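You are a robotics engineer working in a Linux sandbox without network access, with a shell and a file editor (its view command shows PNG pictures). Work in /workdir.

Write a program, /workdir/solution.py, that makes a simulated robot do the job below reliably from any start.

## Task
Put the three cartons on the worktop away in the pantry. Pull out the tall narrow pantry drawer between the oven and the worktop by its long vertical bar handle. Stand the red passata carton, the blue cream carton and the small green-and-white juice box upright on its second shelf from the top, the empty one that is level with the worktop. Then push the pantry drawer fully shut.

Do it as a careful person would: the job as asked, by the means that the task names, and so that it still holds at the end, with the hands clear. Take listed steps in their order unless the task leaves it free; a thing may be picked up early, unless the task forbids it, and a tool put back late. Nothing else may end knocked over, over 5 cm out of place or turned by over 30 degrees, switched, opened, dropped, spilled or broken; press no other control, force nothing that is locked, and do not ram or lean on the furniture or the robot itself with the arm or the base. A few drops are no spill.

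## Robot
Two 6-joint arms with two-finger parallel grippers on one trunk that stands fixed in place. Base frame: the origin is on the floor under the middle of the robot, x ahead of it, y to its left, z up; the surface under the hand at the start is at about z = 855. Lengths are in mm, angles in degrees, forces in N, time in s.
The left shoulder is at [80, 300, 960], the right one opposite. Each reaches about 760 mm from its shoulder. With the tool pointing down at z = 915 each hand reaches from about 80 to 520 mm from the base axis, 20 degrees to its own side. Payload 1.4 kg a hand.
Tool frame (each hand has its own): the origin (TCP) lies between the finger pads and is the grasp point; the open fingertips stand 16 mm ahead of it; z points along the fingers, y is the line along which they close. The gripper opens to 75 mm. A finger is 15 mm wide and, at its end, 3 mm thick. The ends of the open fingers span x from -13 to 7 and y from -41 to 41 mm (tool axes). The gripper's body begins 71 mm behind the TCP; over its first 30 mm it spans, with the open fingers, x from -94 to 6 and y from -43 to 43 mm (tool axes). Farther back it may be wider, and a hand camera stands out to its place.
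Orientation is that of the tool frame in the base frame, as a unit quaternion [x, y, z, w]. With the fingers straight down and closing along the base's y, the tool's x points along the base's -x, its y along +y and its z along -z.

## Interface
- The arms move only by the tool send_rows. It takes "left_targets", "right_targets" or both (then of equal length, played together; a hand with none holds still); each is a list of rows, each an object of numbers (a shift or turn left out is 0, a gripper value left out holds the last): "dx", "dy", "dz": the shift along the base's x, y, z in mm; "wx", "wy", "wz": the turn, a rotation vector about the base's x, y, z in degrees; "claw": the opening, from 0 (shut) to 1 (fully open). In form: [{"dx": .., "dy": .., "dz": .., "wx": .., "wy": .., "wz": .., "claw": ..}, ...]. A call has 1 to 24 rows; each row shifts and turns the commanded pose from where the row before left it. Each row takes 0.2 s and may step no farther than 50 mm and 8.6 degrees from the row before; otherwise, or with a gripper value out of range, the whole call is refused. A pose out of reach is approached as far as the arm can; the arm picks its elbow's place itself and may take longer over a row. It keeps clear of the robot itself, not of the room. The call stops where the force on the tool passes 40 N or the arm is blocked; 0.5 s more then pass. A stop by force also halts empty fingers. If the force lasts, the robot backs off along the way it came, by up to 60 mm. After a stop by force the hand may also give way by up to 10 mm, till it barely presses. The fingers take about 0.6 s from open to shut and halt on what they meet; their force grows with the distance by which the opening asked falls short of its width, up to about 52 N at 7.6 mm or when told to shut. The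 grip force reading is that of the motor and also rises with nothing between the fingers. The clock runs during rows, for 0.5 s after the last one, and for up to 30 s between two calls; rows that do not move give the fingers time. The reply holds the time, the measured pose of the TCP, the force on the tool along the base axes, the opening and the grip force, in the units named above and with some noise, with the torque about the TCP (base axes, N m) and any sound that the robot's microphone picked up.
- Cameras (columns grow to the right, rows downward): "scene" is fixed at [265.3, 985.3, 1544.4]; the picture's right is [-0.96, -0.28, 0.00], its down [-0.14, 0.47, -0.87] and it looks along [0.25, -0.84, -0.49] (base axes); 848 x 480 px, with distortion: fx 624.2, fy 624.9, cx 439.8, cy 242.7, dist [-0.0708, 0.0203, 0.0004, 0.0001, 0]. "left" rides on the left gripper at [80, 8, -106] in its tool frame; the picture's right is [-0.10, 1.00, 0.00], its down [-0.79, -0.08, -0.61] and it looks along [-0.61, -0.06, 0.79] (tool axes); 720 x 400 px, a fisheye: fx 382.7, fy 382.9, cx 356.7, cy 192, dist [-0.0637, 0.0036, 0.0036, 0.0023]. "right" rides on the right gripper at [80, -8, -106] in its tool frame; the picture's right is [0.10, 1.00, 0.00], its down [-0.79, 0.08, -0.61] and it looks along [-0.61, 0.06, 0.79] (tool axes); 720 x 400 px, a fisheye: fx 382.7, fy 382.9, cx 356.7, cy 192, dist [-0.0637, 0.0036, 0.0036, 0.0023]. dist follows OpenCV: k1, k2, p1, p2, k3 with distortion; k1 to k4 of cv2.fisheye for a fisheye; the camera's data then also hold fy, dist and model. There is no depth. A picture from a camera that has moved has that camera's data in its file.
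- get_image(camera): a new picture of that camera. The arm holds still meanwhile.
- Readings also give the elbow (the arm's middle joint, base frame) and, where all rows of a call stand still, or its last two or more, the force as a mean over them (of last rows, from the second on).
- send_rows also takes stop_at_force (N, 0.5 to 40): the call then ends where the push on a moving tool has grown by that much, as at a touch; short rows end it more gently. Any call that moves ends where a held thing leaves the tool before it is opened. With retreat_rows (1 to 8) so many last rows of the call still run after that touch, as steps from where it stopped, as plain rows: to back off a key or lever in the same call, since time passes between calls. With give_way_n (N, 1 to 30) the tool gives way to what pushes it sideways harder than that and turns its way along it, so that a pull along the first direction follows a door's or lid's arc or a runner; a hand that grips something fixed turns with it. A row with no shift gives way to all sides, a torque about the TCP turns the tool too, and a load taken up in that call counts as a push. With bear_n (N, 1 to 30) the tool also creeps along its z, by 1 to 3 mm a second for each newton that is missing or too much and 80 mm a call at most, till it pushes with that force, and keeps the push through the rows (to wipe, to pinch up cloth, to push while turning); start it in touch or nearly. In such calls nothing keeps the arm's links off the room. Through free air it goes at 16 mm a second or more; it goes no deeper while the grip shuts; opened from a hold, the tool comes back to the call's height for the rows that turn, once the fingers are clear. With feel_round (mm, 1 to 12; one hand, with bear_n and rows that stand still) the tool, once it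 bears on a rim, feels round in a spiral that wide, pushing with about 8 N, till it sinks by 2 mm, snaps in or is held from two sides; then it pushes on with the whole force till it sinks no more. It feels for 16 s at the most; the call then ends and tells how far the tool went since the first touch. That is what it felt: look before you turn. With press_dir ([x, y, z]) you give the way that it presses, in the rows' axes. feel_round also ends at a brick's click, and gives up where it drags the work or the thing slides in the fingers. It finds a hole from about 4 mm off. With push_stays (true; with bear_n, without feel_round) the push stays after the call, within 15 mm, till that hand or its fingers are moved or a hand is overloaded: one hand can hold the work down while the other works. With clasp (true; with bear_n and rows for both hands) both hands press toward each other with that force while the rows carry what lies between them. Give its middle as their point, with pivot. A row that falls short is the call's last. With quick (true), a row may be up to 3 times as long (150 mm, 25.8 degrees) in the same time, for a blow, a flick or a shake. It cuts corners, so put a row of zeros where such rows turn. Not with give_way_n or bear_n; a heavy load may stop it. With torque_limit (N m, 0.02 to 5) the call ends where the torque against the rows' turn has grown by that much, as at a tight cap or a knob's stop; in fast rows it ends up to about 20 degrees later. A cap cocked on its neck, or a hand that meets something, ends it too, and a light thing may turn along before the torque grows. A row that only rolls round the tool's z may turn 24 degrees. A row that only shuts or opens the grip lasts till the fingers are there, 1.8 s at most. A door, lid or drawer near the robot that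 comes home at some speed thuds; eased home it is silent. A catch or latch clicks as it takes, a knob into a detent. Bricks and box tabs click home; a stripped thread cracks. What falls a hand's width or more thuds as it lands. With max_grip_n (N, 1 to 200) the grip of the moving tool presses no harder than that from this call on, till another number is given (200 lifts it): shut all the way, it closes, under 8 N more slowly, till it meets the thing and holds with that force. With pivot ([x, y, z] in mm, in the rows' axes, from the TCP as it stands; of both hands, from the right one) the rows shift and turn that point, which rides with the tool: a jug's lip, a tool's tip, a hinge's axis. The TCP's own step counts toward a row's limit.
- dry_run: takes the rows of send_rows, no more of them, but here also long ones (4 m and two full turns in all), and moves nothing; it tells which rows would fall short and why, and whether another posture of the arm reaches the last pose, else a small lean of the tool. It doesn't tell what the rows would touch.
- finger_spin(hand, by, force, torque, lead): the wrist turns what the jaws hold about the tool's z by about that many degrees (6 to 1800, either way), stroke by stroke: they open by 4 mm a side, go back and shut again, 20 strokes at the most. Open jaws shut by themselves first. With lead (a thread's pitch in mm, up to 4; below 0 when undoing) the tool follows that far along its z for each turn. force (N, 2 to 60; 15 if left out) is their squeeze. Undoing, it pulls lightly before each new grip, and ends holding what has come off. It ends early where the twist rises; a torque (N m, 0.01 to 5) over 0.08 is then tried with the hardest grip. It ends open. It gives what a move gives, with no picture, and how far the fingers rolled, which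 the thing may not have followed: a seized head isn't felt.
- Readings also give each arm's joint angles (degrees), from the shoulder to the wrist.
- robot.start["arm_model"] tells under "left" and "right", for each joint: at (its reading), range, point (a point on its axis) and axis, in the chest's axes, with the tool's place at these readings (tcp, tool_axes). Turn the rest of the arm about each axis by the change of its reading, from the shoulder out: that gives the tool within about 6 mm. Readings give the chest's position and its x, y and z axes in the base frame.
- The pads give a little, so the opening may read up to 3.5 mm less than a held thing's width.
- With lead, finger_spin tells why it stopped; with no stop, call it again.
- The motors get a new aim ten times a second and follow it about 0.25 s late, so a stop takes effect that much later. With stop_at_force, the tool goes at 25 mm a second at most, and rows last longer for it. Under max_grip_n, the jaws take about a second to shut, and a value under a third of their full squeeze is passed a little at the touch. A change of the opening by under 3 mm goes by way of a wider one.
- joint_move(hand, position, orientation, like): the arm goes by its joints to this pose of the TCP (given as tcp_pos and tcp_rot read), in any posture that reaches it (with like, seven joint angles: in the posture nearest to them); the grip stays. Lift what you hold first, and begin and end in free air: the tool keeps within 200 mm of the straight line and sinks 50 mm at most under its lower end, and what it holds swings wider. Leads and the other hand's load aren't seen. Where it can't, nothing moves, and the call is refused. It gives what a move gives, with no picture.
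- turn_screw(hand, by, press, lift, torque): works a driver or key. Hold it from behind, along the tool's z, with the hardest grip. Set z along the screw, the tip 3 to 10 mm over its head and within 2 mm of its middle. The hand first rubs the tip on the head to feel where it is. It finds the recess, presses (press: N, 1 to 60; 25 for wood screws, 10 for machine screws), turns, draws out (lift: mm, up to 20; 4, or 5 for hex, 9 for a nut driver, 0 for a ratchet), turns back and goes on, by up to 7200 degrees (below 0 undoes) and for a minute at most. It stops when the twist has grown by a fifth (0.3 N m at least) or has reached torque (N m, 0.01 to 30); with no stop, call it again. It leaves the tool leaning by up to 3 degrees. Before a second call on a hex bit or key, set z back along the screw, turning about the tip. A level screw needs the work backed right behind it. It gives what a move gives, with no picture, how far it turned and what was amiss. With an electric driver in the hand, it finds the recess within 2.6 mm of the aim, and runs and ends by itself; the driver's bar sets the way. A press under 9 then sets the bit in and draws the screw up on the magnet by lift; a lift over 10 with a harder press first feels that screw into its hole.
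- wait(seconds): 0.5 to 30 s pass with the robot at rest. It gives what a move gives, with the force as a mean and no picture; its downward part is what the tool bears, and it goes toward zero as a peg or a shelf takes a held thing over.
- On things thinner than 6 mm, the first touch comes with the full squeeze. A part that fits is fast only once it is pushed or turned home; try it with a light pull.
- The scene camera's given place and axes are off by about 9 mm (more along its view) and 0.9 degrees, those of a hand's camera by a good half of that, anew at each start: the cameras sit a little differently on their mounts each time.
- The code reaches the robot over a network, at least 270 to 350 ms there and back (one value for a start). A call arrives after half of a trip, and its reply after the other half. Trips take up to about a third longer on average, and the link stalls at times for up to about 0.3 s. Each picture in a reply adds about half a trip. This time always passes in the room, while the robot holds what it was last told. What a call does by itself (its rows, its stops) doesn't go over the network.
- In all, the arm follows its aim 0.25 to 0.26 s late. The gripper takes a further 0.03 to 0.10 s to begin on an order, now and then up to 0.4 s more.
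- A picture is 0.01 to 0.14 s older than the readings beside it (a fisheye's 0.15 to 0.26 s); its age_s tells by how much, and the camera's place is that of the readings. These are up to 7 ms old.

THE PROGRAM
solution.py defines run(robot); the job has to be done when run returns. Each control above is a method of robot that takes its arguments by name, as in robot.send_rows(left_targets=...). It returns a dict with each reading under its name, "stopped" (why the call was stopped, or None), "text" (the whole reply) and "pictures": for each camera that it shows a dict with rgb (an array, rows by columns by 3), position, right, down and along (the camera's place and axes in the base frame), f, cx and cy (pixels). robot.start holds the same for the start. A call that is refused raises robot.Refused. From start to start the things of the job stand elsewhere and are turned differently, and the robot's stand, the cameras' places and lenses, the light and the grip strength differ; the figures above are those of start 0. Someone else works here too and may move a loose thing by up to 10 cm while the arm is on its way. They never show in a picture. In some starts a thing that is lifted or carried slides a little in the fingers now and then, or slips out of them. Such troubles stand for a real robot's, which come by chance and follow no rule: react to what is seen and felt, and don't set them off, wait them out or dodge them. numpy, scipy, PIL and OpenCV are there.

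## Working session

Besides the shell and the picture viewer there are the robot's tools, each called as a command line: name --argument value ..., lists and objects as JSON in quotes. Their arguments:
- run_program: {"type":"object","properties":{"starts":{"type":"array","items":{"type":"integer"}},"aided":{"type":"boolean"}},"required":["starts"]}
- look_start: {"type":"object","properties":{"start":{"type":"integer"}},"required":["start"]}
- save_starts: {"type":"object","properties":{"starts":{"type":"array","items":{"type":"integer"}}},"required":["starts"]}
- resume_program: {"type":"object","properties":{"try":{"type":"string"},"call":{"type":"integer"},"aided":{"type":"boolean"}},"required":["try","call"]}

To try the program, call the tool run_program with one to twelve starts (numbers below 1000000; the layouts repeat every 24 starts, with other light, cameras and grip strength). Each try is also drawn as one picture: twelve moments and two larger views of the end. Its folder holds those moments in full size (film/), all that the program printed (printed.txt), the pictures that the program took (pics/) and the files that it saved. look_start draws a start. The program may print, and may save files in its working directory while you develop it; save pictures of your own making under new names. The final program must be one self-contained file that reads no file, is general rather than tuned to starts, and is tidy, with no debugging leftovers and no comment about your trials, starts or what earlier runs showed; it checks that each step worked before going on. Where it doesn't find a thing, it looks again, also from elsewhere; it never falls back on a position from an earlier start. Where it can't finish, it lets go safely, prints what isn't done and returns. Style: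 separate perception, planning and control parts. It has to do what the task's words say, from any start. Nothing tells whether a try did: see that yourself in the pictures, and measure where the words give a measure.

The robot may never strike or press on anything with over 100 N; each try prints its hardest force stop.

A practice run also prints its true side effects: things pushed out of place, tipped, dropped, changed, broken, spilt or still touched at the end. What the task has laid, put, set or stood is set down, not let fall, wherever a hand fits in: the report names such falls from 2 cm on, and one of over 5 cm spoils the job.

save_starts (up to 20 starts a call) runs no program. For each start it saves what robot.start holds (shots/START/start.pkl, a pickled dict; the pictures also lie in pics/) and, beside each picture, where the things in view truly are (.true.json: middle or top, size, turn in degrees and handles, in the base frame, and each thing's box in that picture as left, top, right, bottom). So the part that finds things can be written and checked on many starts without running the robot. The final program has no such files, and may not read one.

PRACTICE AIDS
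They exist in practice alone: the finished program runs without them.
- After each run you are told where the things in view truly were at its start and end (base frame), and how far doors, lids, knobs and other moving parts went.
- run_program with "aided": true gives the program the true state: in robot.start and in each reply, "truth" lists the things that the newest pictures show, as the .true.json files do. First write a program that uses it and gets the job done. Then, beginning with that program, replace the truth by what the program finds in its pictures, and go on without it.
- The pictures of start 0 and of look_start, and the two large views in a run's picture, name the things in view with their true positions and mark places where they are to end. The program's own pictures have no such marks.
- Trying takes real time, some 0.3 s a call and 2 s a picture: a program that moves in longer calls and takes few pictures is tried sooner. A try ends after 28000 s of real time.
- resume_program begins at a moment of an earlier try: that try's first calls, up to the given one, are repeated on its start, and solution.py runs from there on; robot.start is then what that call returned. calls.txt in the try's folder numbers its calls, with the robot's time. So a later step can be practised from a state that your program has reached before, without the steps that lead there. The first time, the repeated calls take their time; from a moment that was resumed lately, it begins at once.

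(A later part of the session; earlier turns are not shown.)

run_program --starts '[24,47,26,29,30,31,33,35,37,38,39,40]' --aided true

```text
start 24: the program ran to its end; ended at 706 s after 218 calls; force stops 0; side effects: none; picture: runs/009_start24/film.png
truly, at the start (base frame, mm): narrow pantry drawer middle [919.0, 60.0, 745.0], slid to 0.0 (shut 0.0, open 440.0); juice box middle [541.0, -293.0, 914.0], turned -178.0 degrees; passata carton middle [725.0, -37.0, 921.0], turned 86.0 degrees; double cream carton middle [665.0, -321.0, 921.0], turned -158.0 degrees; lid middle [541.0, -293.0, 971.0], turned -178.0 degrees; top drawer middle [549.0, -453.0, 723.0], slid to 0.0 (shut 0.0, open 430.0); lid middle [665.0, -321.0, 986.0], turned -158.0 degrees; lid middle [725.0, -37.0, 986.0], turned 86.0 degrees; red cup middle [764.0, -552.0, 925.0], turned -45.0 degrees
truly, at the end (base frame, mm): narrow pantry drawer middle [918.0, 61.0, 745.0], slid to 1.6 (shut 0.0, open 440.0)
truly, parts that move: narrow pantry drawer slides from 0 (shut) to 440 (open) mm: 0 at the start, 0 to 414.1 on the way, 1.6 at the end; top drawer slides from 0 (shut) to 430 (open) mm: 0 at the start, 0 to 0 on the way, 0 at the end
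 -155.    -0. ] err [-0.  -0.6 -0.2] rot 0.3 F [-1.4  4.2  0.5] w 66.5 0.0 
    #205 t670 l n2 at [ 469.1   25.4 1010.  -155.    -0. ] err [ 0.1 -2.   1.3] rot 0.4 F [-1.2  1.9  0.7] w 46.5 0.1 
      #206 get_image {'camera': 'left'} TRUTH {op: 414.1; juice: [ 15.6  63.6 850.   68.    0. ]; passata: [224.9  48.1 850.   78.    0. ]; cream: [120.9  54.4 850.  -22.    0. ]}
      layout [ 406.5  701.7 -135.2] [ 0.7  0.1  0.2 -2.7  1.4  0.9  0.3 -0.9] op 414.7
    #207 t672 l n3 at [ 469.    25.4 1010.  -155.    -0. ] err [ 0.  -2.1  0.8] rot 0.3 F [-1.   2.  -0.1] w 46.5 0.0 
    #208 t675 l n8 at [ 410.1   -2.1 1010.  -155.     0. ] err [-0.9  0.1 -0.1] rot 0.6 F [ 0.3  5.2 -0.6] w 46.5 0.0 
    #209 t677 l n2 at [ 410.1   -2.1 1010.  -155.     0. ] err [-1.1  0.6 -0.2] rot 0.7 F [-0.3  4.7  0.3] w 14.2 52.1 
  < take_bar cpu 1.6 Move(10.8 left None)
  > slide_drawer left ([ 397.8   -1.7 1010.  -160.     0. ],[ 385.6   -1.7 1010.  -160.     0. ],[ 373.2   -1.3 1010.  -165.     0. ])
    #210 t681 l n16 at [ 245.2   -0.4 1010.  -175.     0. ] err [5.3 0.4 0.5] rot 0.8 F [ 7.2 10.8  2.2] w 13.8 51.9 
    #211 t685 l n16 at [  43.8   -0.4 1010.  -175.    -0. ] err [ 4.6 -0.6  2.6] rot 1.6 F [10.8  8.2  0.1] w 13.8 52.2 
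    #212 t689 l n16 at [  11.8   -0.7 1010.  -171.9    0. ] err [ 5.1 -1.1  3.3] rot 0.9 F [3.8 1.  0. ] w 13.7 51.6 
    #213 t693 l n16 at [ -10.9   -0.9 1010.  -170.    -0. ] err [ 0.6 -3.1  3.8] rot 1.3 F [2.6 2.3 0.7] w 13.7 52.0 
    #214 t695 l n2 at [ -10.9   -0.9 1010.  -170.    -0. ] err [ 0.2 -1.5  3.5] rot 1.2 F [2.5 1.5 1.3] w 45.9 0.0 
    #215 t699 l n16 at [  53.1   10.4 1010.  -170.     0. ] err [ 0.7  0.5 -3.8] rot 0.5 F [-3.3 -4.2 -0.5] w 45.9 0.0 
      #216 get_image {'camera': 'left'} TRUTH {op: 1.6; juice: [-396.7   64.3  850.    68.     0. ]; passata: [-188.1   48.1  850.    78.     0. ]; cream: [-291.3   53.7  850.   -22.     0. ]}
      layout [ 406.3  701.8 -135.2] [ 0.5  0.4  0.3 -2.8  1.2  0.7  0.3 -0.9] op 3.5
      #217 get_image {'camera': 'scene'} TRUTH {op: 1.6; passata: [-188.1   48.1  850.    78.     0. ]; cream: [-291.3   53.7  850.   -22.     0. ]}
      layout [ 406.3  701.8 -135.2] [ 7.4 -8.1 -4.2  1.2  0.9 -0.5] op 3.0
< shut_pantry cpu 2.2 True
> stand_back
  #218 t706 l n22 at [ 701.1  174.4 1120.   -65.2   40. ] err [ 2.3 -2.1  3.7] rot 0.2 F [-3.2  1.5 -4.7] w 45.9 0.0 
< stand_back cpu 0.0 True
> not_done
< not_done cpu 0.0 ()
The three cartons are put away and the pantry is shut.
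CPU 241.321718547

start 47: the program ran to its end; ended at 520 s after 170 calls; force stops 0; side effects: none; picture: runs/009_start47/film.png
truly, at the start (base frame, mm): narrow pantry drawer middle [919.0, -11.0, 745.0], slid to 0.0 (shut 0.0, open 440.0); juice box middle [664.0, -193.0, 914.0], turned -50.0 degrees; passata carton middle [698.0, -107.0, 921.0], turned -126.0 degrees; double cream carton middle [837.0, -281.0, 921.0], turned -116.0 degrees; lid middle [664.0, -193.0, 971.0], turned -50.0 degrees; top drawer middle [549.0, -523.0, 723.0], slid to 0.0 (shut 0.0, open 430.0); lid middle [698.0, -107.0, 986.0], turned -126.0 degrees
truly, at the end (base frame, mm): narrow pantry drawer middle [919.0, -11.0, 745.0], slid to -0.0 (shut 0.0, open 440.0)
truly, parts that move: narrow pantry drawer slides from 0 (shut) to 440 (open) mm: 0 at the start, 0 to 418.2 on the way, -0 at the end; top drawer slides from 0 (shut) to 430 (open) mm: 0 at the start, 0 to 0 on the way, 0 at the end
 0.2] w 46.0 0.1 
    #157 t484 l n2 at [ 474.8   20.5 1010.  -160.    -0. ] err [ 0.8 -0.1 -0.3] rot 0.3 F [-0.   3.9  1. ] w 46.0 0.0 
      #158 get_image {'camera': 'left'} TRUTH {op: 418.2; juice: [147.8  82.7 850.   -1.    0. ]; passata: [258.8  63.6 850.  -88.    0. ]; cream: [ 36.8  77.8 850.   -3.    0. ]}
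      layout [ 446.3  645.9 -133.8] [ 0.2  0.1 -0.4 -1.5  2.9 -1.3  0.1 -0.3] op 418.4
    #159 t486 l n3 at [ 474.7   20.5 1010.  -160.    -0. ] err [ 0.1 -0.3  0. ] rot 0.2 F [1.3 2.5 0.3] w 46.0 0.1 
    #160 t489 l n8 at [ 413.7   -1.7 1010.  -160.    -0. ] err [-0.2 -1.4  0.6] rot 0.3 F [2.  5.3 0.1] w 46.0 0.1 
    #161 t490 l n2 at [ 413.7   -1.7 1010.  -160.    -0. ] err [-0.2 -1.4  0.7] rot 0.3 F [ 1.   1.9 -0.2] w 14.3 54.6 
  < take_bar cpu 1.1 Move(8.7 left None)
  > slide_drawer left ([ 401.2   -1.3 1010.  -165.     0. ],[ 388.8   -0.9 1010.  -170.     0. ],[ 376.5   -0.9 1010.  -170.     0. ])
    #162 t494 l n16 at [ 238.3   -0.  1010.  -180.     0. ] err [ 4.3 -1.6  1.3] rot 0.4 F [4.1 1.7 0.4] w 14.0 53.7 
    #163 t498 l n16 at [  44.2    0.  1010.  -180.    -0. ] err [ 4.4 -1.6  3.4] rot 1.2 F [8.7 5.8 0. ] w 14.0 54.1 
    #164 t503 l n18 at [  12.4   -0.7 1010.  -172.    -0. ] err [ 4.3 -2.5  3.9] rot 0.9 F [5.  2.  1.1] w 13.5 53.9 
    #165 t507 l n18 at [ -10.9   -0.9 1010.  -170.    -0. ] err [ 1.4 -3.2  4.1] rot 1.1 F [10.3  7.3 -1.2] w 13.4 53.3  heard=click
    #166 t509 l n2 at [ -10.9   -0.9 1010.  -170.    -0. ] err [ 1.2 -3.2  2.7] rot 1.0 F [4.2 1.9 1.3] w 45.7 0.0 
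    #167 t513 l n17 at [  53.1   10.4 1010.  -170.    -0. ] err [ 1.6  0.1 -2.7] rot 0.5 F [-5.9 -4.  -1.3] w 45.7 0.0 
      #168 get_image {'camera': 'left'} TRUTH {op: -0.0; juice: [-270.1   82.   850.    -1.     0. ]; passata: [-159.8   63.6  850.   -88.     0. ]; cream: [-380.4   77.8  850.    -3.     0. ]}
      layout [ 446.5  646.2 -133.7] [-0.2  0.4 -0.4 -1.4  3.  -1.4  0.1 -0.3] op 2.0
      #169 get_image {'camera': 'scene'} TRUTH {op: -0.0; juice: [-270.1   82.   850.    -1.     0. ]; passata: [-159.8   63.6  850.   -88.     0. ]; cream: [-380.4   77.8  850.    -3.     0. ]}
      layout [ 446.5  646.2 -133.7] [ -5.2   7.1 -11.6   0.6   1.2   0.6] op 1.2
< shut_pantry cpu 1.8 True
> stand_back
  #170 t520 l n23 at [ 754.7  126.6 1120.   -63.7   40. ] err [ 0.6 -0.2  1.9] rot 0.4 F [-2.7  2.  -2.9] w 45.7 0.0 
< stand_back cpu 0.0 True
> not_done
< not_done cpu 0.0 ()
The three cartons are put away and the pantry is shut.
CPU 162.751951231

start 26: the program ran to its end; ended at 732 s after 230 calls; force stops 0; side effects: none; picture: runs/009_start26/film.png
truly, at the start (base frame, mm): narrow pantry drawer middle [919.0, 60.0, 745.0], slid to 0.0 (shut 0.0, open 440.0); juice box middle [478.0, -407.0, 914.0], turned -63.0 degrees; passata carton middle [564.0, -214.0, 921.0], turned 137.0 degrees; double cream carton middle [664.0, -431.0, 921.0], turned -91.0 degrees; lid middle [478.0, -407.0, 971.0], turned -63.0 degrees; lid middle [564.0, -214.0, 986.0], turned 137.0 degrees; top drawer middle [549.0, -453.0, 723.0], slid to 0.0 (shut 0.0, open 430.0); lid middle [664.0, -431.0, 986.0], turned -91.0 degrees; red cup middle [641.0, -618.0, 925.0], turned -45.0 degrees
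truly, at the end (base frame, mm): narrow pantry drawer middle [919.0, 60.0, 745.0], slid to 0.3 (shut 0.0, open 440.0)
truly, parts that move: narrow pantry drawer slides from 0 (shut) to 440 (open) mm: 0 at the start, 0 to 415.2 on the way, 0.3 at the end; top drawer slides from 0 (shut) to 430 (open) mm: 0 at the start, 0 to 0 on the way, 0 at the end
ue
> shut_pantry
  > take_bar push
    #217 t698 l n19 at [ 466.6   30.  1010.  -150.     0. ] err [-2.6 -4.3 -1.6] rot 2.4 F [-1.   3.4  0. ] w 74.9 0.0 
    #218 t699 l n2 at [ 466.6   30.  1010.  -150.     0. ] err [-2.8 -5.4 -2. ] rot 2.1 F [-1.3  2.3  0.2] w 46.3 0.1 
      #219 get_image {'camera': 'left'} TRUTH {op: 415.1; juice: [ 98.3  51.6 850.   68.    0. ]; passata: [ 12.   54.4 850.   68.    0. ]; cream: [224.9  56.6 850.   78.    0. ]}
      layout [ 392.1  687.3 -136.7] [ 2.   0.9  0.3  3.7  1.1  3.1  0.6 -0.9] op 414.7
    #220 t702 l n3 at [ 466.6   30.  1010.  -150.    -0. ] err [-1.4 -5.6 -1.9] rot 1.8 F [ 0.3 -0.8  0.2] w 46.3 0.1 
    #221 t704 l n8 at [ 410.3   -2.5 1010.  -150.    -0. ] err [-1.9 -0.5 -0. ] rot 0.6 F [2.4 6.4 0.9] w 46.3 0.0 
    #222 t706 l n2 at [ 410.3   -2.5 1010.  -150.    -0. ] err [-2.8  0.1  0.3] rot 0.5 F [1.5 2.8 1.1] w 14.0 54.8 
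  < take_bar cpu 1.3 Move(10.0 left None)
  > slide_drawer left ([ 397.9   -2.1 1010.  -155.     0. ],[ 385.6   -1.7 1010.  -160.     0. ],[ 373.4   -1.7 1010.  -160.     0. ])
    #223 t710 l n16 at [ 251.7   -0.5 1010.  -174.8   -0. ] err [ 1.9  1.3 -0.1] rot 0.6 F [ 5.5  8.6 -0.2] w 13.7 55.0 
    #224 t714 l n16 at [  43.8    0.  1010.  -180.    -0. ] err [4.7 2.3 1.1] rot 1.5 F [13.2 10.  -0.3] w 13.6 54.3 
    #225 t720 l n23 at [ -11.    0. 1010. -180.   -0.] err [-2.1 -0.5  3.1] rot 1.4 F [ 8.   8.6 -0.7] w 13.6 55.1  heard=click
    #226 t721 l n2 at [ -11.    0. 1010. -180.   -0.] err [-2.3  0.3  3.1] rot 1.1 F [6.6 7.2 0.2] w 46.5 0.0 
    #227 t725 l n12 at [  54.    0. 1010. -180.   -0.] err [-1.5  0.9 -3. ] rot 0.3 F [-1.   0.7  0. ] w 46.5 0.2 
      #228 get_image {'camera': 'left'} TRUTH {op: 0.3; juice: [-316.8   52.3  850.    68.     0. ]; passata: [-402.3   54.4  850.    68.     0. ]; cream: [-189.5   56.6  850.    78.     0. ]}
      layout [ 392.1  687.2 -136.7] [ 2.   0.9  0.2  3.8  1.2  2.7  0.6 -0.9] op 2.5
      #229 get_image {'camera': 'scene'} TRUTH {op: 0.3; juice: [-316.8   52.3  850.    68.     0. ]; passata: [-402.3   54.4  850.    68.     0. ]; cream: [-189.5   56.6  850.    78.     0. ]}
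      layout [ 392.1  687.2 -136.7] [ 1.1 -0.9 -7.1  0.2  0.2 -0.7] op 1.6
< shut_pantry cpu 2.0 True
> stand_back
  #230 t732 l n21 at [ 672.8  152.2 1120.   -66.7   40. ] err [-1.3 -6.9 -2.4] rot 2.0 F [-3.1  1.9 -3.2] w 46.5 0.0 
< stand_back cpu 0.1 True
> not_done
< not_done cpu 0.0 ()
The three cartons are put away and the pantry is shut.
CPU 262.456197769

start 29: the program ran to its end; ended at 419 s after 138 calls; force stops 0; side effects: none; picture: runs/009_start29/film.png
truly, at the start (base frame, mm): narrow pantry drawer middle [543.0, -608.0, 745.0], slid to 0.0 (shut 0.0, open 440.0); juice box middle [49.0, -630.0, 914.0], turned -88.0 degrees; passata carton middle [256.0, -610.0, 921.0], turned -78.0 degrees; double cream carton middle [94.0, -698.0, 921.0], turned 179.0 degrees; lid middle [256.0, -610.0, 986.0], turned -78.0 degrees
truly, at the end (base frame, mm): narrow pantry drawer middle [543.0, -608.0, 745.0], slid to -0.0 (shut 0.0, open 440.0); juice box middle [459.0, -614.0, 909.0], turned 1.0 degrees; passata carton middle [481.0, -541.0, 916.0], turned -1.0 degrees; double cream carton middle [466.0, -766.0, 916.0], turned -88.0 degrees; lid middle [481.0, -541.0, 981.0], turned -1.0 degrees; lid middle [466.0, -766.0, 981.0], turned -88.0 degrees; red cup middle [0.0, -929.0, 925.0], turned -90.0 degrees
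truly, parts that move: narrow pantry drawer slides from 0 (shut) to 440 (open) mm: 0 at the start, 0 to 400 on the way, -0 at the end; oven temperature dial turns from 0 (shut) to 260 (open) degrees: 0 at the start, 0 to 0 on the way, 0 at the end; top drawer slides from 0 (shut) to 430 (open) mm: 0 at the start, 0 to 0 on the way, 0 at the end
()
< check_shelf cpu 5.2 True
> shut_pantry
  > take_bar push
    #125 t386 r n15 at [ 298.7  210.1 1056.6  -81.2   27.1] err [ 0.3  2.9 -0. ] rot 0.4 F [-2.5  1.1 -2.6] w 74.3 0.1 
    #126 t390 r n15 at [ 415.6   58.  1080.  -105.    -0. ] err [ 1.   2.4 -1.9] rot 0.2 F [ 6.3 -4.2 -0.1] w 74.3 0.0 
    #127 t392 r n2 at [ 415.6   58.  1080.  -105.    -0. ] err [ 1.1  2.5 -1.9] rot 0.1 F [ 4.3 -3.3  0.2] w 45.5 0.0 
      #128 get_image {'camera': 'right'} TRUTH {op: 400.0; juice: [181.  83. 850. -89.   0.]; passata: [255.  61. 850.  89.   0.]; cream: [ 30.  76. 850.   2.   0.]}
      layout [398.4 534.8 -90.7] [ 0.9  0.6 -0.   1.4  1.3  1.   0.  -1.1] op 400.0
    #129 t394 r n3 at [ 415.5   58.  1080.  -105.    -0. ] err [ 1.7  1.8 -2.1] rot 0.3 F [ 3.9 -2.3 -0.1] w 45.5 0.3 
    #130 t397 r n8 at [ 398.7   -4.8 1080.  -105.     0. ] err [-0.   0.5  0.7] rot 0.3 F [-7.1  7.6 -3.1] w 45.5 0.1 
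    #131 t398 r n2 at [ 398.7   -4.8 1080.  -105.     0. ] err [-0.9  0.4 -0.4] rot 0.7 F [-2.8  3.7 -0.2] w 14.3 53.6 
  < take_bar cpu 2.2 Move(25.1 right None)
  > slide_drawer right ([ 386.2   -4.8 1080.  -105.     0. ],[ 373.7   -4.8 1080.  -105.     0. ],[ 361.2   -4.8 1080.  -105.     0. ])
    #132 t404 r n23 at [  48.7   -4.8 1080.  -105.     0. ] err [19.8  1.  -1.7] rot 5.4 F [ 3.   3.5 -0.3] w 14.2 53.9 
    #133 t408 r n14 at [  -7.3   -4.8 1080.  -105.    -0. ] err [ 5.1  1.  -1.7] rot 1.9 F [0.3 6.1 0.4] w 14.4 53.8  heard=click
    #134 t410 r n2 at [  -7.3   -4.8 1080.  -105.    -0. ] err [ 5.7  0.9 -1.9] rot 2.1 F [-0.4  0.1 -0.3] w 46.6 0.1 
    #135 t412 r n8 at [   9.5   58.  1080.  -105.    -0. ] err [-0.  -1.   1.1] rot 0.4 F [-2.1 -4.9  1.1] w 46.6 0.1 
      #136 get_image {'camera': 'right'} TRUTH {op: -0.0; juice: [-219.   83.  850.  -89.    0.]; passata: [-146.   61.  850.   89.    0.]; cream: [-371.   76.  850.    2.    0.]}
      layout [398.6 534.9 -90.7] [ 0.7  0.4  0.4  1.6  1.4  1.   0.  -1.1] op -2.4
      #137 get_image {'camera': 'scene'} TRUTH {op: -0.0; juice: [-219.   83.  850.  -89.    0.]; passata: [-146.   61.  850.   89.    0.]; cream: [-371.   76.  850.    2.    0.]}
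      layout [398.6 534.8 -90.7] [10.4  6.7 20.3 -0.4  0.2 -1.2] op -1.8
< shut_pantry cpu 3.0 True
> stand_back
  #138 t419 r n17 at [-185.1  379.  1120.  -160.7   40. ] err [0.3 0.2 1.4] rot 0.6 F [ 2.1 -0.  -2.6] w 46.6 0.1 
< stand_back cpu 0.3 True
> not_done
< not_done cpu 0.0 ()
The three cartons are put away and the pantry is shut.
CPU 133.088955388

start 30: the program ran to its end; ended at 845 s after 259 calls; force stops 0; side effects: none; picture: runs/009_start30/film.png
truly, at the start (base frame, mm): narrow pantry drawer middle [919.0, 60.0, 745.0], slid to 0.0 (shut 0.0, open 440.0); juice box middle [465.0, -375.0, 914.0], turned -106.0 degrees; passata carton middle [585.0, -189.0, 921.0], turned 56.0 degrees; double cream carton middle [595.0, -346.0, 921.0], turned 108.0 degrees; lid middle [465.0, -375.0, 971.0], turned -106.0 degrees; lid middle [595.0, -346.0, 986.0], turned 108.0 degrees; lid middle [585.0, -189.0, 986.0], turned 56.0 degrees; top drawer middle [549.0, -453.0, 723.0], slid to 0.0 (shut 0.0, open 430.0)
truly, at the end (base frame, mm): narrow pantry drawer middle [918.0, 61.0, 745.0], slid to 1.3 (shut 0.0, open 440.0)
truly, parts that move: narrow pantry drawer slides from 0 (shut) to 440 (open) mm: 0 at the start, 0 to 411.7 on the way, 1.3 at the end; top drawer slides from 0 (shut) to 430 (open) mm: 0 at the start, 0 to 0 on the way, 0 at the end
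5] rot 0.5 F [ 1.4 -2.  -2.8] w 65.5 0.0 
    #245 t809 l n17 at [ 465.9   25.4 1010.  -155.     0. ] err [ 0.9  0.8 -3.1] rot 0.5 F [0.8 3.3 1. ] w 66.1 0.1 
    #246 t810 l n2 at [ 465.9   25.4 1010.  -155.     0. ] err [ 0.9  0.4 -3.1] rot 0.4 F [-0.5  3.   1.1] w 46.3 0.0 
      #247 get_image {'camera': 'left'} TRUTH {op: 411.7; passata: [223.4  46.7 850.   80.    0. ]; cream: [118.8  50.9 850.  -20.    0. ]}
      layout [ 402.7  702.3 -134.4] [-0.   0.9 -0.1 -3.2  1.   2.5  0.3 -1.3] op 411.5
    #248 t813 l n3 at [ 465.9   25.4 1010.  -155.    -0. ] err [ 0.1 -0.4 -0.2] rot 0.4 F [ 0.5  3.3 -0.8] w 46.3 0.0 
    #249 t815 l n8 at [ 407.    -2.1 1010.  -155.    -0. ] err [ 1.1 -1.3 -0.5] rot 0.4 F [0.6 6.5 0.6] w 46.3 0.0 
    #250 t817 l n2 at [ 407.    -2.1 1010.  -155.    -0. ] err [-0.   0.1 -1.8] rot 0.8 F [1.7 0.7 0. ] w 14.2 57.5 
  < take_bar cpu 1.3 Move(10.7 left None)
  > slide_drawer left ([ 394.4   -1.7 1010.  -160.     0. ],[ 381.9   -1.7 1010.  -160.     0. ],[ 369.3   -1.3 1010.  -165.     0. ])
    #251 t821 l n16 at [ 243.3   -0.4 1010.  -175.     0. ] err [ 5.1 -0.1 -1.3] rot 0.4 F [ 5.7  6.1 -0.2] w 13.9 57.1 
    #252 t825 l n16 at [  44.9   -0.4 1010.  -175.    -0. ] err [ 6.3 -0.5  0.4] rot 1.0 F [10.2  8.5  0.1] w 13.9 57.2 
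    #253 t829 l n16 at [  14.7   -0.9 1010.  -170.     0. ] err [ 4.1 -1.3  0.9] rot 1.4 F [8.2 4.6 0.1] w 13.7 56.8 
    #254 t833 l n16 at [ -10.8   -1.3 1010.  -165.     0. ] err [ 1.  -2.4  1.1] rot 1.0 F [5.8 5.4 0.9] w 13.6 57.4 
    #255 t834 l n2 at [ -10.8   -1.3 1010.  -165.     0. ] err [ 0.6 -1.5  1.2] rot 1.0 F [3.  1.4 1.4] w 45.7 0.2 
    #256 t838 l n15 at [  52.    15.5 1010.  -165.     0. ] err [-0.8  1.4 -5. ] rot 0.5 F [-5.2 -4.9 -0.5] w 45.7 0.1 
      #257 get_image {'camera': 'left'} TRUTH {op: 1.3; passata: [-186.7   46.7  850.    80.     0. ]; cream: [-291.3   50.9  850.   -20.     0. ]}
      layout [ 402.5  702.3 -134.4] [-0.2  1.2 -0.1 -3.1  1.1  2.4  0.4 -1.3] op 2.9
      #258 get_image {'camera': 'scene'} TRUTH {op: 1.3; passata: [-186.7   46.7  850.    80.     0. ]; cream: [-291.3   50.9  850.   -20.     0. ]}
      layout [ 402.5  702.3 -134.4] [-12.8  -1.    4.4   0.1   0.    0.7] op 2.8
< shut_pantry cpu 2.0 True
> stand_back
  #259 t845 l n21 at [ 704.4  178.9 1120.   -64.4   40. ] err [-0.8  5.2 -2.3] rot 0.2 F [-0.3  2.4 -4.6] w 45.7 0.0 
< stand_back cpu 0.0 True
> not_done
< not_done cpu 0.0 ()
The three cartons are put away and the pantry is shut.
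CPU 322.26076713

start 31: the program ran to its end; ended at 405 s after 130 calls; force stops 0; side effects: none; picture: runs/009_start31/film.png
truly, at the start (base frame, mm): narrow pantry drawer middle [919.0, -11.0, 745.0], slid to 0.0 (shut 0.0, open 440.0); juice box middle [412.0, -417.0, 914.0], turned 106.0 degrees; passata carton middle [712.0, -317.0, 921.0], turned -177.0 degrees; double cream carton middle [609.0, -363.0, 921.0], turned -134.0 degrees; lid middle [412.0, -417.0, 971.0], turned 106.0 degrees; lid middle [609.0, -363.0, 986.0], turned -134.0 degrees; top drawer middle [549.0, -523.0, 723.0], slid to 0.0 (shut 0.0, open 430.0); lid middle [712.0, -317.0, 986.0], turned -177.0 degrees
truly, at the end (base frame, mm): narrow pantry drawer middle [919.0, -11.0, 745.0], slid to -0.0 (shut 0.0, open 440.0)
truly, parts that move: narrow pantry drawer slides from 0 (shut) to 440 (open) mm: 0 at the start, 0 to 418.2 on the way, -0 at the end; top drawer slides from 0 (shut) to 430 (open) mm: 0 at the start, 0 to 0 on the way, 0 at the end
ot 0.1 F [0.7 3.6 0.8] w 46.1 0.0 
    #117 t369 l n2 at [ 473.2   20.5 1010.  -160.    -0. ] err [ 0.2 -0.6  0.7] rot 0.2 F [0.6 3.4 1.4] w 46.1 0.0 
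      #118 get_image {'camera': 'left'} TRUTH {op: 418.2; juice: [163.3  74.2 850.  -90.    0. ]; passata: [ 75.   67.9 850.  -90.    0. ]; cream: [254.6  84.9 850.    0.    0. ]}
      layout [ 443.5  635.3 -135.6] [ 1.5  0.9 -0.3  2.9  3.1 -0.5  0.2 -0.8] op 416.7
    #119 t371 l n3 at [ 473.1   20.5 1010.  -160.    -0. ] err [ 0.9 -1.5  1.2] rot 0.4 F [ 1.  -1.8  1.1] w 46.1 0.0 
    #120 t374 l n8 at [ 412.    -1.7 1010.  -160.    -0. ] err [ 0.8 -0.3  2. ] rot 0.2 F [1.  2.8 0.6] w 46.1 0.0 
    #121 t375 l n2 at [ 412.    -1.7 1010.  -160.    -0. ] err [-0.3 -1.   3.3] rot 0.4 F [1.5 2.2 1.4] w 14.1 54.4 
  < take_bar cpu 1.4 Move(7.5 left None)
  > slide_drawer left ([ 399.6   -1.3 1010.  -165.     0. ],[ 387.3   -0.9 1010.  -170.     0. ],[ 375.    -0.9 1010.  -170.     0. ])
    #122 t379 l n16 at [ 246.1   -0.  1010.  -180.     0. ] err [ 2.2 -0.1  3.8] rot 0.6 F [4.8 3.  0.9] w 13.7 53.6 
    #123 t383 l n16 at [  44.   -0. 1010. -180.   -0.] err [4.7 0.3 5.6] rot 1.1 F [10.5  6.5  0.4] w 13.7 54.3 
    #124 t388 l n16 at [  10.7   -0.  1010.  -180.     0. ] err [ 2.  -0.   6.3] rot 0.7 F [13.  10.3 -0.7] w 13.7 54.3 
    #125 t392 l n16 at [ -11.    0. 1010. -180.    0.] err [-0.4 -0.7  7.4] rot 1.1 F [10.5  7.3 -0.7] w 13.7 54.4  heard=click
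    #126 t394 l n2 at [ -11.    0. 1010. -180.    0.] err [ 0.4 -2.5  8.4] rot 1.2 F [ 0.1 -0.8 -0.2] w 45.6 0.0 
    #127 t398 l n15 at [  54.    0. 1010. -180.   -0.] err [-1.3  1.1 -4. ] rot 0.8 F [-7.4 -6.3 -0.8] w 45.6 0.0 
      #128 get_image {'camera': 'left'} TRUTH {op: -0.0; juice: [-255.3   74.2  850.   -90.     0. ]; passata: [-343.7   67.9  850.   -90.     0. ]; cream: [-164.    84.9  850.     0.     0. ]}
      layout [ 443.6  635.5 -135.5] [ 1.3  1.3 -0.   2.7  3.2 -0.4  0.1 -0.9] op 2.2
      #129 get_image {'camera': 'scene'} TRUTH {op: -0.0; juice: [-255.3   74.2  850.   -90.     0. ]; passata: [-343.7   67.9  850.   -90.     0. ]; cream: [-164.    84.9  850.     0.     0. ]}
      layout [ 443.5  635.5 -135.5] [ 14.6   7.3 -14.5   0.2  -0.2  -0.8] op 1.9
< shut_pantry cpu 2.0 True
> stand_back
  #130 t405 l n23 at [ 735.2  106.3 1120.   -65.5   40. ] err [-0.2 -1.1  0.9] rot 0.4 F [-0.4  2.7 -6.4] w 45.6 0.1 
< stand_back cpu 0.0 True
> not_done
< not_done cpu 0.0 ()
The three cartons are put away and the pantry is shut.
CPU 114.874733547

start 33: the program ran to its end; ended at 491 s after 151 calls; force stops 0; side effects: none; picture: runs/009_start33/film.png
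truly, at the start (base frame, mm): narrow pantry drawer middle [492.0, -658.0, 745.0], slid to 0.0 (shut 0.0, open 440.0); juice box middle [89.0, -703.0, 914.0], turned -179.0 degrees; passata carton middle [242.0, -715.0, 921.0], turned -50.0 degrees; double cream carton middle [31.0, -787.0, 921.0], turned 7.0 degrees; lid middle [89.0, -703.0, 971.0], turned -179.0 degrees; lid middle [242.0, -715.0, 986.0], turned -50.0 degrees; lid middle [31.0, -787.0, 986.0], turned 7.0 degrees; top drawer middle [-132.0, -758.0, 723.0], slid to 0.0 (shut 0.0, open 430.0)
truly, at the end (base frame, mm): narrow pantry drawer middle [492.0, -658.0, 745.0], slid to 0.0 (shut 0.0, open 440.0); juice box middle [409.0, -818.0, 909.0], turned -87.0 degrees; passata carton middle [424.0, -680.0, 916.0], turned 40.0 degrees; double cream carton middle [420.0, -591.0, 916.0], turned 93.0 degrees; lid middle [424.0, -680.0, 981.0], turned 40.0 degrees
truly, parts that move: narrow pantry drawer slides from 0 (shut) to 440 (open) mm: 0 at the start, 0 to 402.5 on the way, 0 at the end; top drawer slides from 0 (shut) to 430 (open) mm: 0 at the start, 0 to 0 on the way, 0 at the end
 2.5 ()
< check_shelf cpu 2.5 True
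> shut_pantry
  > take_bar push
    #138 t460 r n17 at [ 419.7   58.  1010.  -105.    -0. ] err [ 0.8  0.4 -0.5] rot 0.5 F [-0.1  1.   2.6] w 66.8 0.1 
    #139 t462 r n2 at [ 419.7   58.  1010.  -105.    -0. ] err [ 0.7 -0.  -0.8] rot 0.4 F [0.9 0.1 1. ] w 46.2 0.2 
      #140 get_image {'camera': 'right'} TRUTH {op: 402.4; juice: [ 30.  83. 850.   3.   0.]; passata: [168.  68. 850. -50.   0.]; cream: [256.  72. 850.   3.   0.]}
      layout [448.2 494.8 -88.9] [-0.1  0.3  0.2  1.3  2.4 -1.2  0.2 -0.5] op 404.2
    #141 t464 r n3 at [ 419.7   58.  1010.  -105.    -0. ] err [-0.2 -0.5 -3.1] rot 0.4 F [-0.8  1.2 -0.2] w 46.2 0.1 
    #142 t466 r n8 at [ 402.9   -4.8 1010.  -105.    -0. ] err [-0.6 -0.4  1.4] rot 0.4 F [-3.9  3.5  0.5] w 46.2 0.1 
    #143 t468 r n2 at [ 402.9   -4.8 1010.  -105.    -0. ] err [-1.5 -0.4  1. ] rot 0.4 F [-2.2  3.1  0.3] w 14.0 56.9 
  < take_bar cpu 1.3 Move(27.0 right None)
  > slide_drawer right ([ 390.6   -4.8 1010.  -105.     0. ],[ 378.4   -4.8 1010.  -105.     0. ],[ 366.1   -4.8 1010.  -105.     0. ])
    #144 t472 r n17 at [ 216.    -4.1 1010.  -125.     0. ] err [21.8 -2.4  0.2] rot 5.6 F [-0.3  5.3 -1.7] w 13.6 56.8 
    #145 t476 r n17 at [  44.7   -2.5 1010.  -150.    -0. ] err [ 7.5 -2.9 -0. ] rot 1.7 F [ 3.   0.7 -3.9] w 13.0 57.2 
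    #146 t480 r n14 at [ -10.3   -2.5 1010.  -150.    -0. ] err [ 0.9 -3.1 -0.3] rot 1.3 F [ 0.1 -2.8 -1.7] w 13.0 57.5  heard=click
    #147 t482 r n2 at [ -10.3   -2.5 1010.  -150.    -0. ] err [-0.9 -0.5 -0.4] rot 0.4 F [-0.3 -0.4 -0.6] w 46.1 0.1 
    #148 t484 r n8 at [  46.   30. 1010. -150.   -0.] err [-1.2 -1.3  0.8] rot 0.6 F [-0.5 -2.6 -1.7] w 46.1 0.1 
      #149 get_image {'camera': 'right'} TRUTH {op: 0.0; juice: [-373.   83.  850.    3.    0.]; passata: [-235.   68.  850.  -50.    0.]; cream: [-146.   72.  850.    3.    0.]}
      layout [447.9 494.9 -88.9] [-0.4  0.6 -0.2  1.3  2.6 -1.2  0.2 -0.5] op 0.9
      #150 get_image {'camera': 'scene'} TRUTH {op: 0.0; juice: [-373.   83.  850.    3.    0.]; passata: [-235.   68.  850.  -50.    0.]; cream: [-146.   72.  850.    3.    0.]}
      layout [447.9 494.9 -88.9] [-1.8 -5.5  0.5 -0.8  0.8  1.9] op 0.7
< shut_pantry cpu 2.0 True
> stand_back
  #151 t490 r n19 at [-130.8  321.2 1120.  -158.9   40. ] err [-1.7 -0.9  1.7] rot 0.5 F [ 2.2  1.6 -6.2] w 46.1 0.0 
< stand_back cpu 0.1 True
> not_done
< not_done cpu 0.0 ()
The three cartons are put away and the pantry is shut.
CPU 155.925140748

start 35: the program ran to its end; ended at 437 s after 130 calls; force stops 0; side effects: none; picture: runs/009_start35/film.png
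truly, at the start (base frame, mm): narrow pantry drawer middle [778.0, -152.0, 745.0], slid to 0.0 (shut 0.0, open 440.0); juice box middle [253.0, -614.0, 914.0], turned -159.0 degrees; passata carton middle [528.0, -540.0, 921.0], turned 118.0 degrees; double cream carton middle [515.0, -684.0, 921.0], turned 150.0 degrees; lid middle [528.0, -540.0, 986.0], turned 118.0 degrees; lid middle [253.0, -614.0, 971.0], turned -159.0 degrees; top drawer middle [407.0, -665.0, 723.0], slid to 0.0 (shut 0.0, open 430.0); lid middle [515.0, -684.0, 986.0], turned 150.0 degrees
truly, at the end (base frame, mm): narrow pantry drawer middle [778.0, -152.0, 745.0], slid to 0.2 (shut 0.0, open 440.0)
truly, parts that move: narrow pantry drawer slides from 0 (shut) to 440 (open) mm: 0 at the start, 0 to 423.2 on the way, 0.2 at the end; top drawer slides from 0 (shut) to 430 (open) mm: 0 at the start, 0 to 0 on the way, 0 at the end; oven temperature dial turns from 0 (shut) to 260 (open) degrees: 0 at the start, 0 to 0 on the way, 0 at the end
 
    #117 t402 l n18 at [ 479.7   10.2 1092.5 -170.    12. ] err [-0.7 -1.4  0.6] rot 0.2 F [-2.6  1.3 -4. ] w 45.8 0.0 
    #118 t404 l n2 at [ 479.7   10.2 1092.5 -170.    12. ] err [-0.9 -1.3  0.6] rot 0.2 F [-1.1  1.7 -1.6] w 45.8 0.1 
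      #119 get_image {'camera': 'left'} TRUTH {op: 423.2; juice: [132.2  94.  850.    5.    0. ]; passata: [266.6  64.3 850.  -89.    0. ]; cream: [ 45.3  77.8 850.  -89.    0. ]}
      layout [ 444.7  443.2 -134.4] [ 0.8  1.  -0.2 -0.   3.8  3.  -0.1 -0.9] op 421.8
    #120 t406 l n3 at [ 479.6   10.2 1092.5 -170.    12. ] err [ 0.2 -1.  -0.1] rot 0.5 F [-0.1 -1.   1.6] w 45.8 0.0 
    #121 t411 l n20 at [ 417.    -0.8 1079.  -170.    12. ] err [-0.1  1.6 -2.1] rot 0.5 F [ 0.7 -1.3  3.3] w 45.8 0.1 
    #122 t413 l n2 at [ 417.    -0.8 1079.  -170.    12. ] err [-0.2 -0.8 -2.7] rot 0.5 F [-0.   2.   1.4] w 13.9 51.0 
  < take_bar cpu 1.9 Move(6.9 left None)
  > slide_drawer left ([ 404.5   -0.4 1079.  -175.    12. ],[ 392.1    0.  1079.  -180.    12. ],[ 379.7    0.  1079.  -180.    12. ])
    #123 t417 l n15 at [ 247.2   -0.  1079.  -180.    12. ] err [ 3.9 -0.7 -2.8] rot 1.3 F [ 6.7  4.1 -2.4] w 13.8 50.8 
    #124 t421 l n15 at [  44.7    0.  1079.  -180.    12. ] err [ 6.3 -0.8 -2.1] rot 1.3 F [12.   4.7 -3.3] w 13.8 51.6 
    #125 t426 l n21 at [ -10.9    0.  1079.  -180.    12. ] err [ 2.7 -0.7 -1.2] rot 0.7 F [10.6  4.4 -3.2] w 13.8 51.1  heard=click
    #126 t427 l n2 at [ -10.9    0.  1079.  -180.    12. ] err [ 0.8 -1.4 -1.8] rot 0.7 F [ 6.1  2.3 -2.1] w 45.6 0.1 
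    #127 t430 l n10 at [  52.7    0.  1092.5 -180.    12. ] err [ 0.6 -1.3 -5.1] rot 0.8 F [-5.6 -2.8  1.9] w 45.6 0.1 
      #128 get_image {'camera': 'left'} TRUTH {op: 0.2; juice: [-290.6   94.   850.     5.     0. ]; passata: [-156.3   64.3  850.   -89.     0. ]; cream: [-378.3   77.1  850.   -89.     0. ]}
      layout [ 444.8  443.2 -134.3] [ 0.7  0.9  0.2  0.   4.2  2.7 -0.1 -0.8] op 2.2
      #129 get_image {'camera': 'scene'} TRUTH {op: 0.2; juice: [-290.6   94.   850.     5.     0. ]; passata: [-156.3   64.3  850.   -89.     0. ]; cream: [-378.3   77.1  850.   -89.     0. ]}
      layout [ 444.9  443.3 -134.3] [ -5.6  -0.2 -32.3  -0.6   0.3   2.6] op 1.4
< shut_pantry cpu 2.4 True
> stand_back
  #130 t437 l n22 at [ 747.5  -79.7 1120.   -64.3   40. ] err [-1.2  0.3 -0.3] rot 0.4 F [-0.7  2.8 -4.5] w 45.6 0.0 
< stand_back cpu 0.0 True
> not_done
< not_done cpu 0.0 ()
The three cartons are put away and the pantry is shut.
CPU 164.471355833

start 37: the program ran to its end; ended at 428 s after 130 calls; force stops 0; side effects: none; picture: runs/009_start37/film.png
truly, at the start (base frame, mm): narrow pantry drawer middle [813.0, -117.0, 745.0], slid to 0.0 (shut 0.0, open 440.0); juice box middle [447.0, -611.0, 914.0], turned 152.0 degrees; passata carton middle [546.0, -458.0, 921.0], turned 89.0 degrees; double cream carton middle [462.0, -525.0, 921.0], turned -46.0 degrees; lid middle [546.0, -458.0, 986.0], turned 89.0 degrees; lid middle [462.0, -525.0, 986.0], turned -46.0 degrees; lid middle [447.0, -611.0, 971.0], turned 152.0 degrees; top drawer middle [443.0, -630.0, 723.0], slid to 0.0 (shut 0.0, open 430.0)
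truly, at the end (base frame, mm): narrow pantry drawer middle [813.0, -117.0, 745.0], slid to -0.0 (shut 0.0, open 440.0)
truly, parts that move: narrow pantry drawer slides from 0 (shut) to 440 (open) mm: 0 at the start, 0 to 422.3 on the way, -0 at the end; top drawer slides from 0 (shut) to 430 (open) mm: 0 at the start, 0 to 0 on the way, 0 at the end; oven temperature dial turns from 0 (shut) to 260 (open) degrees: 0 at the start, 0 to 0 on the way, 0 at the end
 w 65.7 0.0 
    #117 t393 l n17 at [ 476.    20.1 1092.5 -160.    12. ] err [-0.5  0.1 -1.3] rot 0.4 F [ 1.6 -0.   2.1] w 46.1 0.0 
    #118 t394 l n2 at [ 476.    20.1 1092.5 -160.    12. ] err [-0.5  0.1 -1.3] rot 0.4 F [ 1.9 -0.9  1.4] w 46.1 0.0 
      #119 get_image {'camera': 'left'} TRUTH {op: 422.3; juice: [271.5  77.8 850.  -90.    0. ]; passata: [146.4  65.8 850.   86.    0. ]; cream: [ 43.1  74.2 850.  -89.    0. ]}
      layout [ 437.7  483.8 -134. ] [-1.3  0.2 -0.4  2.2 -1.1 -1.6 -0.1 -0.6] op 420.7
    #120 t397 l n3 at [ 475.9   20.1 1092.5 -160.    12. ] err [ 0.3 -0.8 -1.1] rot 0.3 F [-0.2 -0.1 -1. ] w 46.1 0.1 
    #121 t400 l n12 at [ 416.1   -1.7 1079.  -160.    12. ] err [0.4 0.6 0.8] rot 0.3 F [ 1.4  1.9 -0.3] w 46.1 0.0 
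    #122 t402 l n2 at [ 416.1   -1.7 1079.  -160.    12. ] err [ 0.5 -1.   0.4] rot 0.7 F [ 0.5 -0.2  1.4] w 14.1 60.4 
  < take_bar cpu 1.9 Move(7.9 left None)
  > slide_drawer left ([ 403.6   -1.3 1079.  -165.    12. ],[ 391.1   -0.8 1079.  -170.    12. ],[ 378.7   -0.4 1079.  -175.    12. ])
    #123 t406 l n16 at [ 255.2   -0.  1079.  -180.    12. ] err [ 3.5 -0.7  0.7] rot 1.0 F [ 5.9  3.9 -0.9] w 13.6 60.3 
    #124 t410 l n16 at [  44.6   -0.  1079.  -180.    12. ] err [ 5.4 -0.3  2.1] rot 0.6 F [13.   6.4  0.3] w 13.6 60.1 
    #125 t415 l n22 at [ -10.9   -0.  1079.  -180.    12. ] err [ 2.6 -0.1  2.9] rot 0.5 F [12.8  4.9 -0.1] w 13.6 60.3  heard=click
    #126 t418 l n2 at [ -10.9   -0.  1079.  -180.    12. ] err [ 3.  -0.8  3.9] rot 0.4 F [-0.4 -0.7  0.3] w 45.9 0.0 
    #127 t421 l n10 at [  52.7   -0.  1092.5 -180.    12. ] err [-0.2  0.6 -2.8] rot 0.7 F [-8.  -5.7  1. ] w 45.9 0.1 
      #128 get_image {'camera': 'left'} TRUTH {op: -0.0; juice: [-151.3   77.8  850.   -90.     0. ]; passata: [-275.8   65.1  850.    86.     0. ]; cream: [-379.   75.  850.  -89.    0.]}
      layout [ 437.8  484.  -133.9] [-1.5  0.4 -0.3  2.3 -0.8 -1.7 -0.1 -0.6] op 1.8
      #129 get_image {'camera': 'scene'} TRUTH {op: -0.0; juice: [-151.3   77.8  850.   -90.     0. ]; passata: [-275.8   65.1  850.    86.     0. ]; cream: [-379.   75.  850.  -89.    0.]}
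      layout [ 437.8  484.  -133.9] [-16.5   9.9  -3.   -0.4   0.8   1.4] op 1.5
< shut_pantry cpu 2.6 True
> stand_back
  #130 t428 l n22 at [ 743.9  -36.9 1120.   -63.9   40. ] err [ 1.1 -1.5  0.7] rot 0.6 F [-2.7  1.6 -3.7] w 45.9 0.1 
< stand_back cpu 0.1 True
> not_done
< not_done cpu 0.0 ()
The three cartons are put away and the pantry is shut.
CPU 136.503756158

start 38: the program ran to its end; ended at 419 s after 127 calls; force stops 0; side effects: none; picture: runs/009_start38/film.png
truly, at the start (base frame, mm): narrow pantry drawer middle [637.0, -223.0, 745.0], slid to 0.0 (shut 0.0, open 440.0); juice box middle [304.0, -653.0, 914.0], turned -79.0 degrees; passata carton middle [450.0, -451.0, 921.0], turned 15.0 degrees; double cream carton middle [593.0, -618.0, 921.0], turned -169.0 degrees; lid middle [450.0, -451.0, 986.0], turned 15.0 degrees; top drawer middle [266.0, -736.0, 723.0], slid to 0.0 (shut 0.0, open 430.0); lid middle [593.0, -618.0, 986.0], turned -169.0 degrees
truly, at the end (base frame, mm): narrow pantry drawer middle [637.0, -223.0, 745.0], slid to -0.0 (shut 0.0, open 440.0); top drawer middle [266.0, -736.0, 723.0], slid to 0.0 (shut 0.0, open 430.0)
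truly, parts that move: narrow pantry drawer slides from 0 (shut) to 440 (open) mm: 0 at the start, 0 to 338.9 on the way, -0 at the end; top drawer slides from 0 (shut) to 430 (open) mm: 0 at the start, 0 to 0 on the way, 0 at the end; oven temperature dial turns from 0 (shut) to 260 (open) degrees: 0 at the start, 0 to 0 on the way, 0 at the end
.7] w 66.6 0.0 
    #114 t386 l n20 at [ 397.4   -5.1 1092.5 -185.    12. ] err [-1.  -0.1 -1.5] rot 0.7 F [-0.1  0.4  0.4] w 45.9 0.0 
    #115 t387 l n2 at [ 397.4   -5.1 1092.5 -185.    12. ] err [-1.   0.3 -1.5] rot 0.5 F [ 0.5  0.4 -0.1] w 45.9 0.0 
      #116 get_image {'camera': 'left'} TRUTH {op: 338.9; juice: [ 28.3  86.3 850.    1.    0. ]; passata: [193.7  66.5 850.  -89.    0. ]; cream: [102.5  78.5 850.  -87.    0. ]}
      layout [ 399.7  296.8 -134.5] [ 1.   0.5 -0.3 -1.2  2.9 -0.  -0.2 -0.7] op 338.8
    #117 t390 l n3 at [ 397.3   -5.1 1092.5 -185.    12. ] err [-0.6 -0.2 -1.1] rot 0.6 F [0.1 0.4 0.4] w 45.9 0.1 
    #118 t394 l n18 at [ 333.9    0.4 1079.  -185.    12. ] err [ 0.8  0.8 -0.9] rot 0.9 F [ 1.6 -1.7  1.2] w 45.9 0.0 
    #119 t396 l n2 at [ 333.9    0.4 1079.  -185.    12. ] err [ 0.4 -0.1 -2.7] rot 0.8 F [1.5 1.4 1.6] w 14.4 55.1 
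  < take_bar cpu 1.2 Move(8.3 left None)
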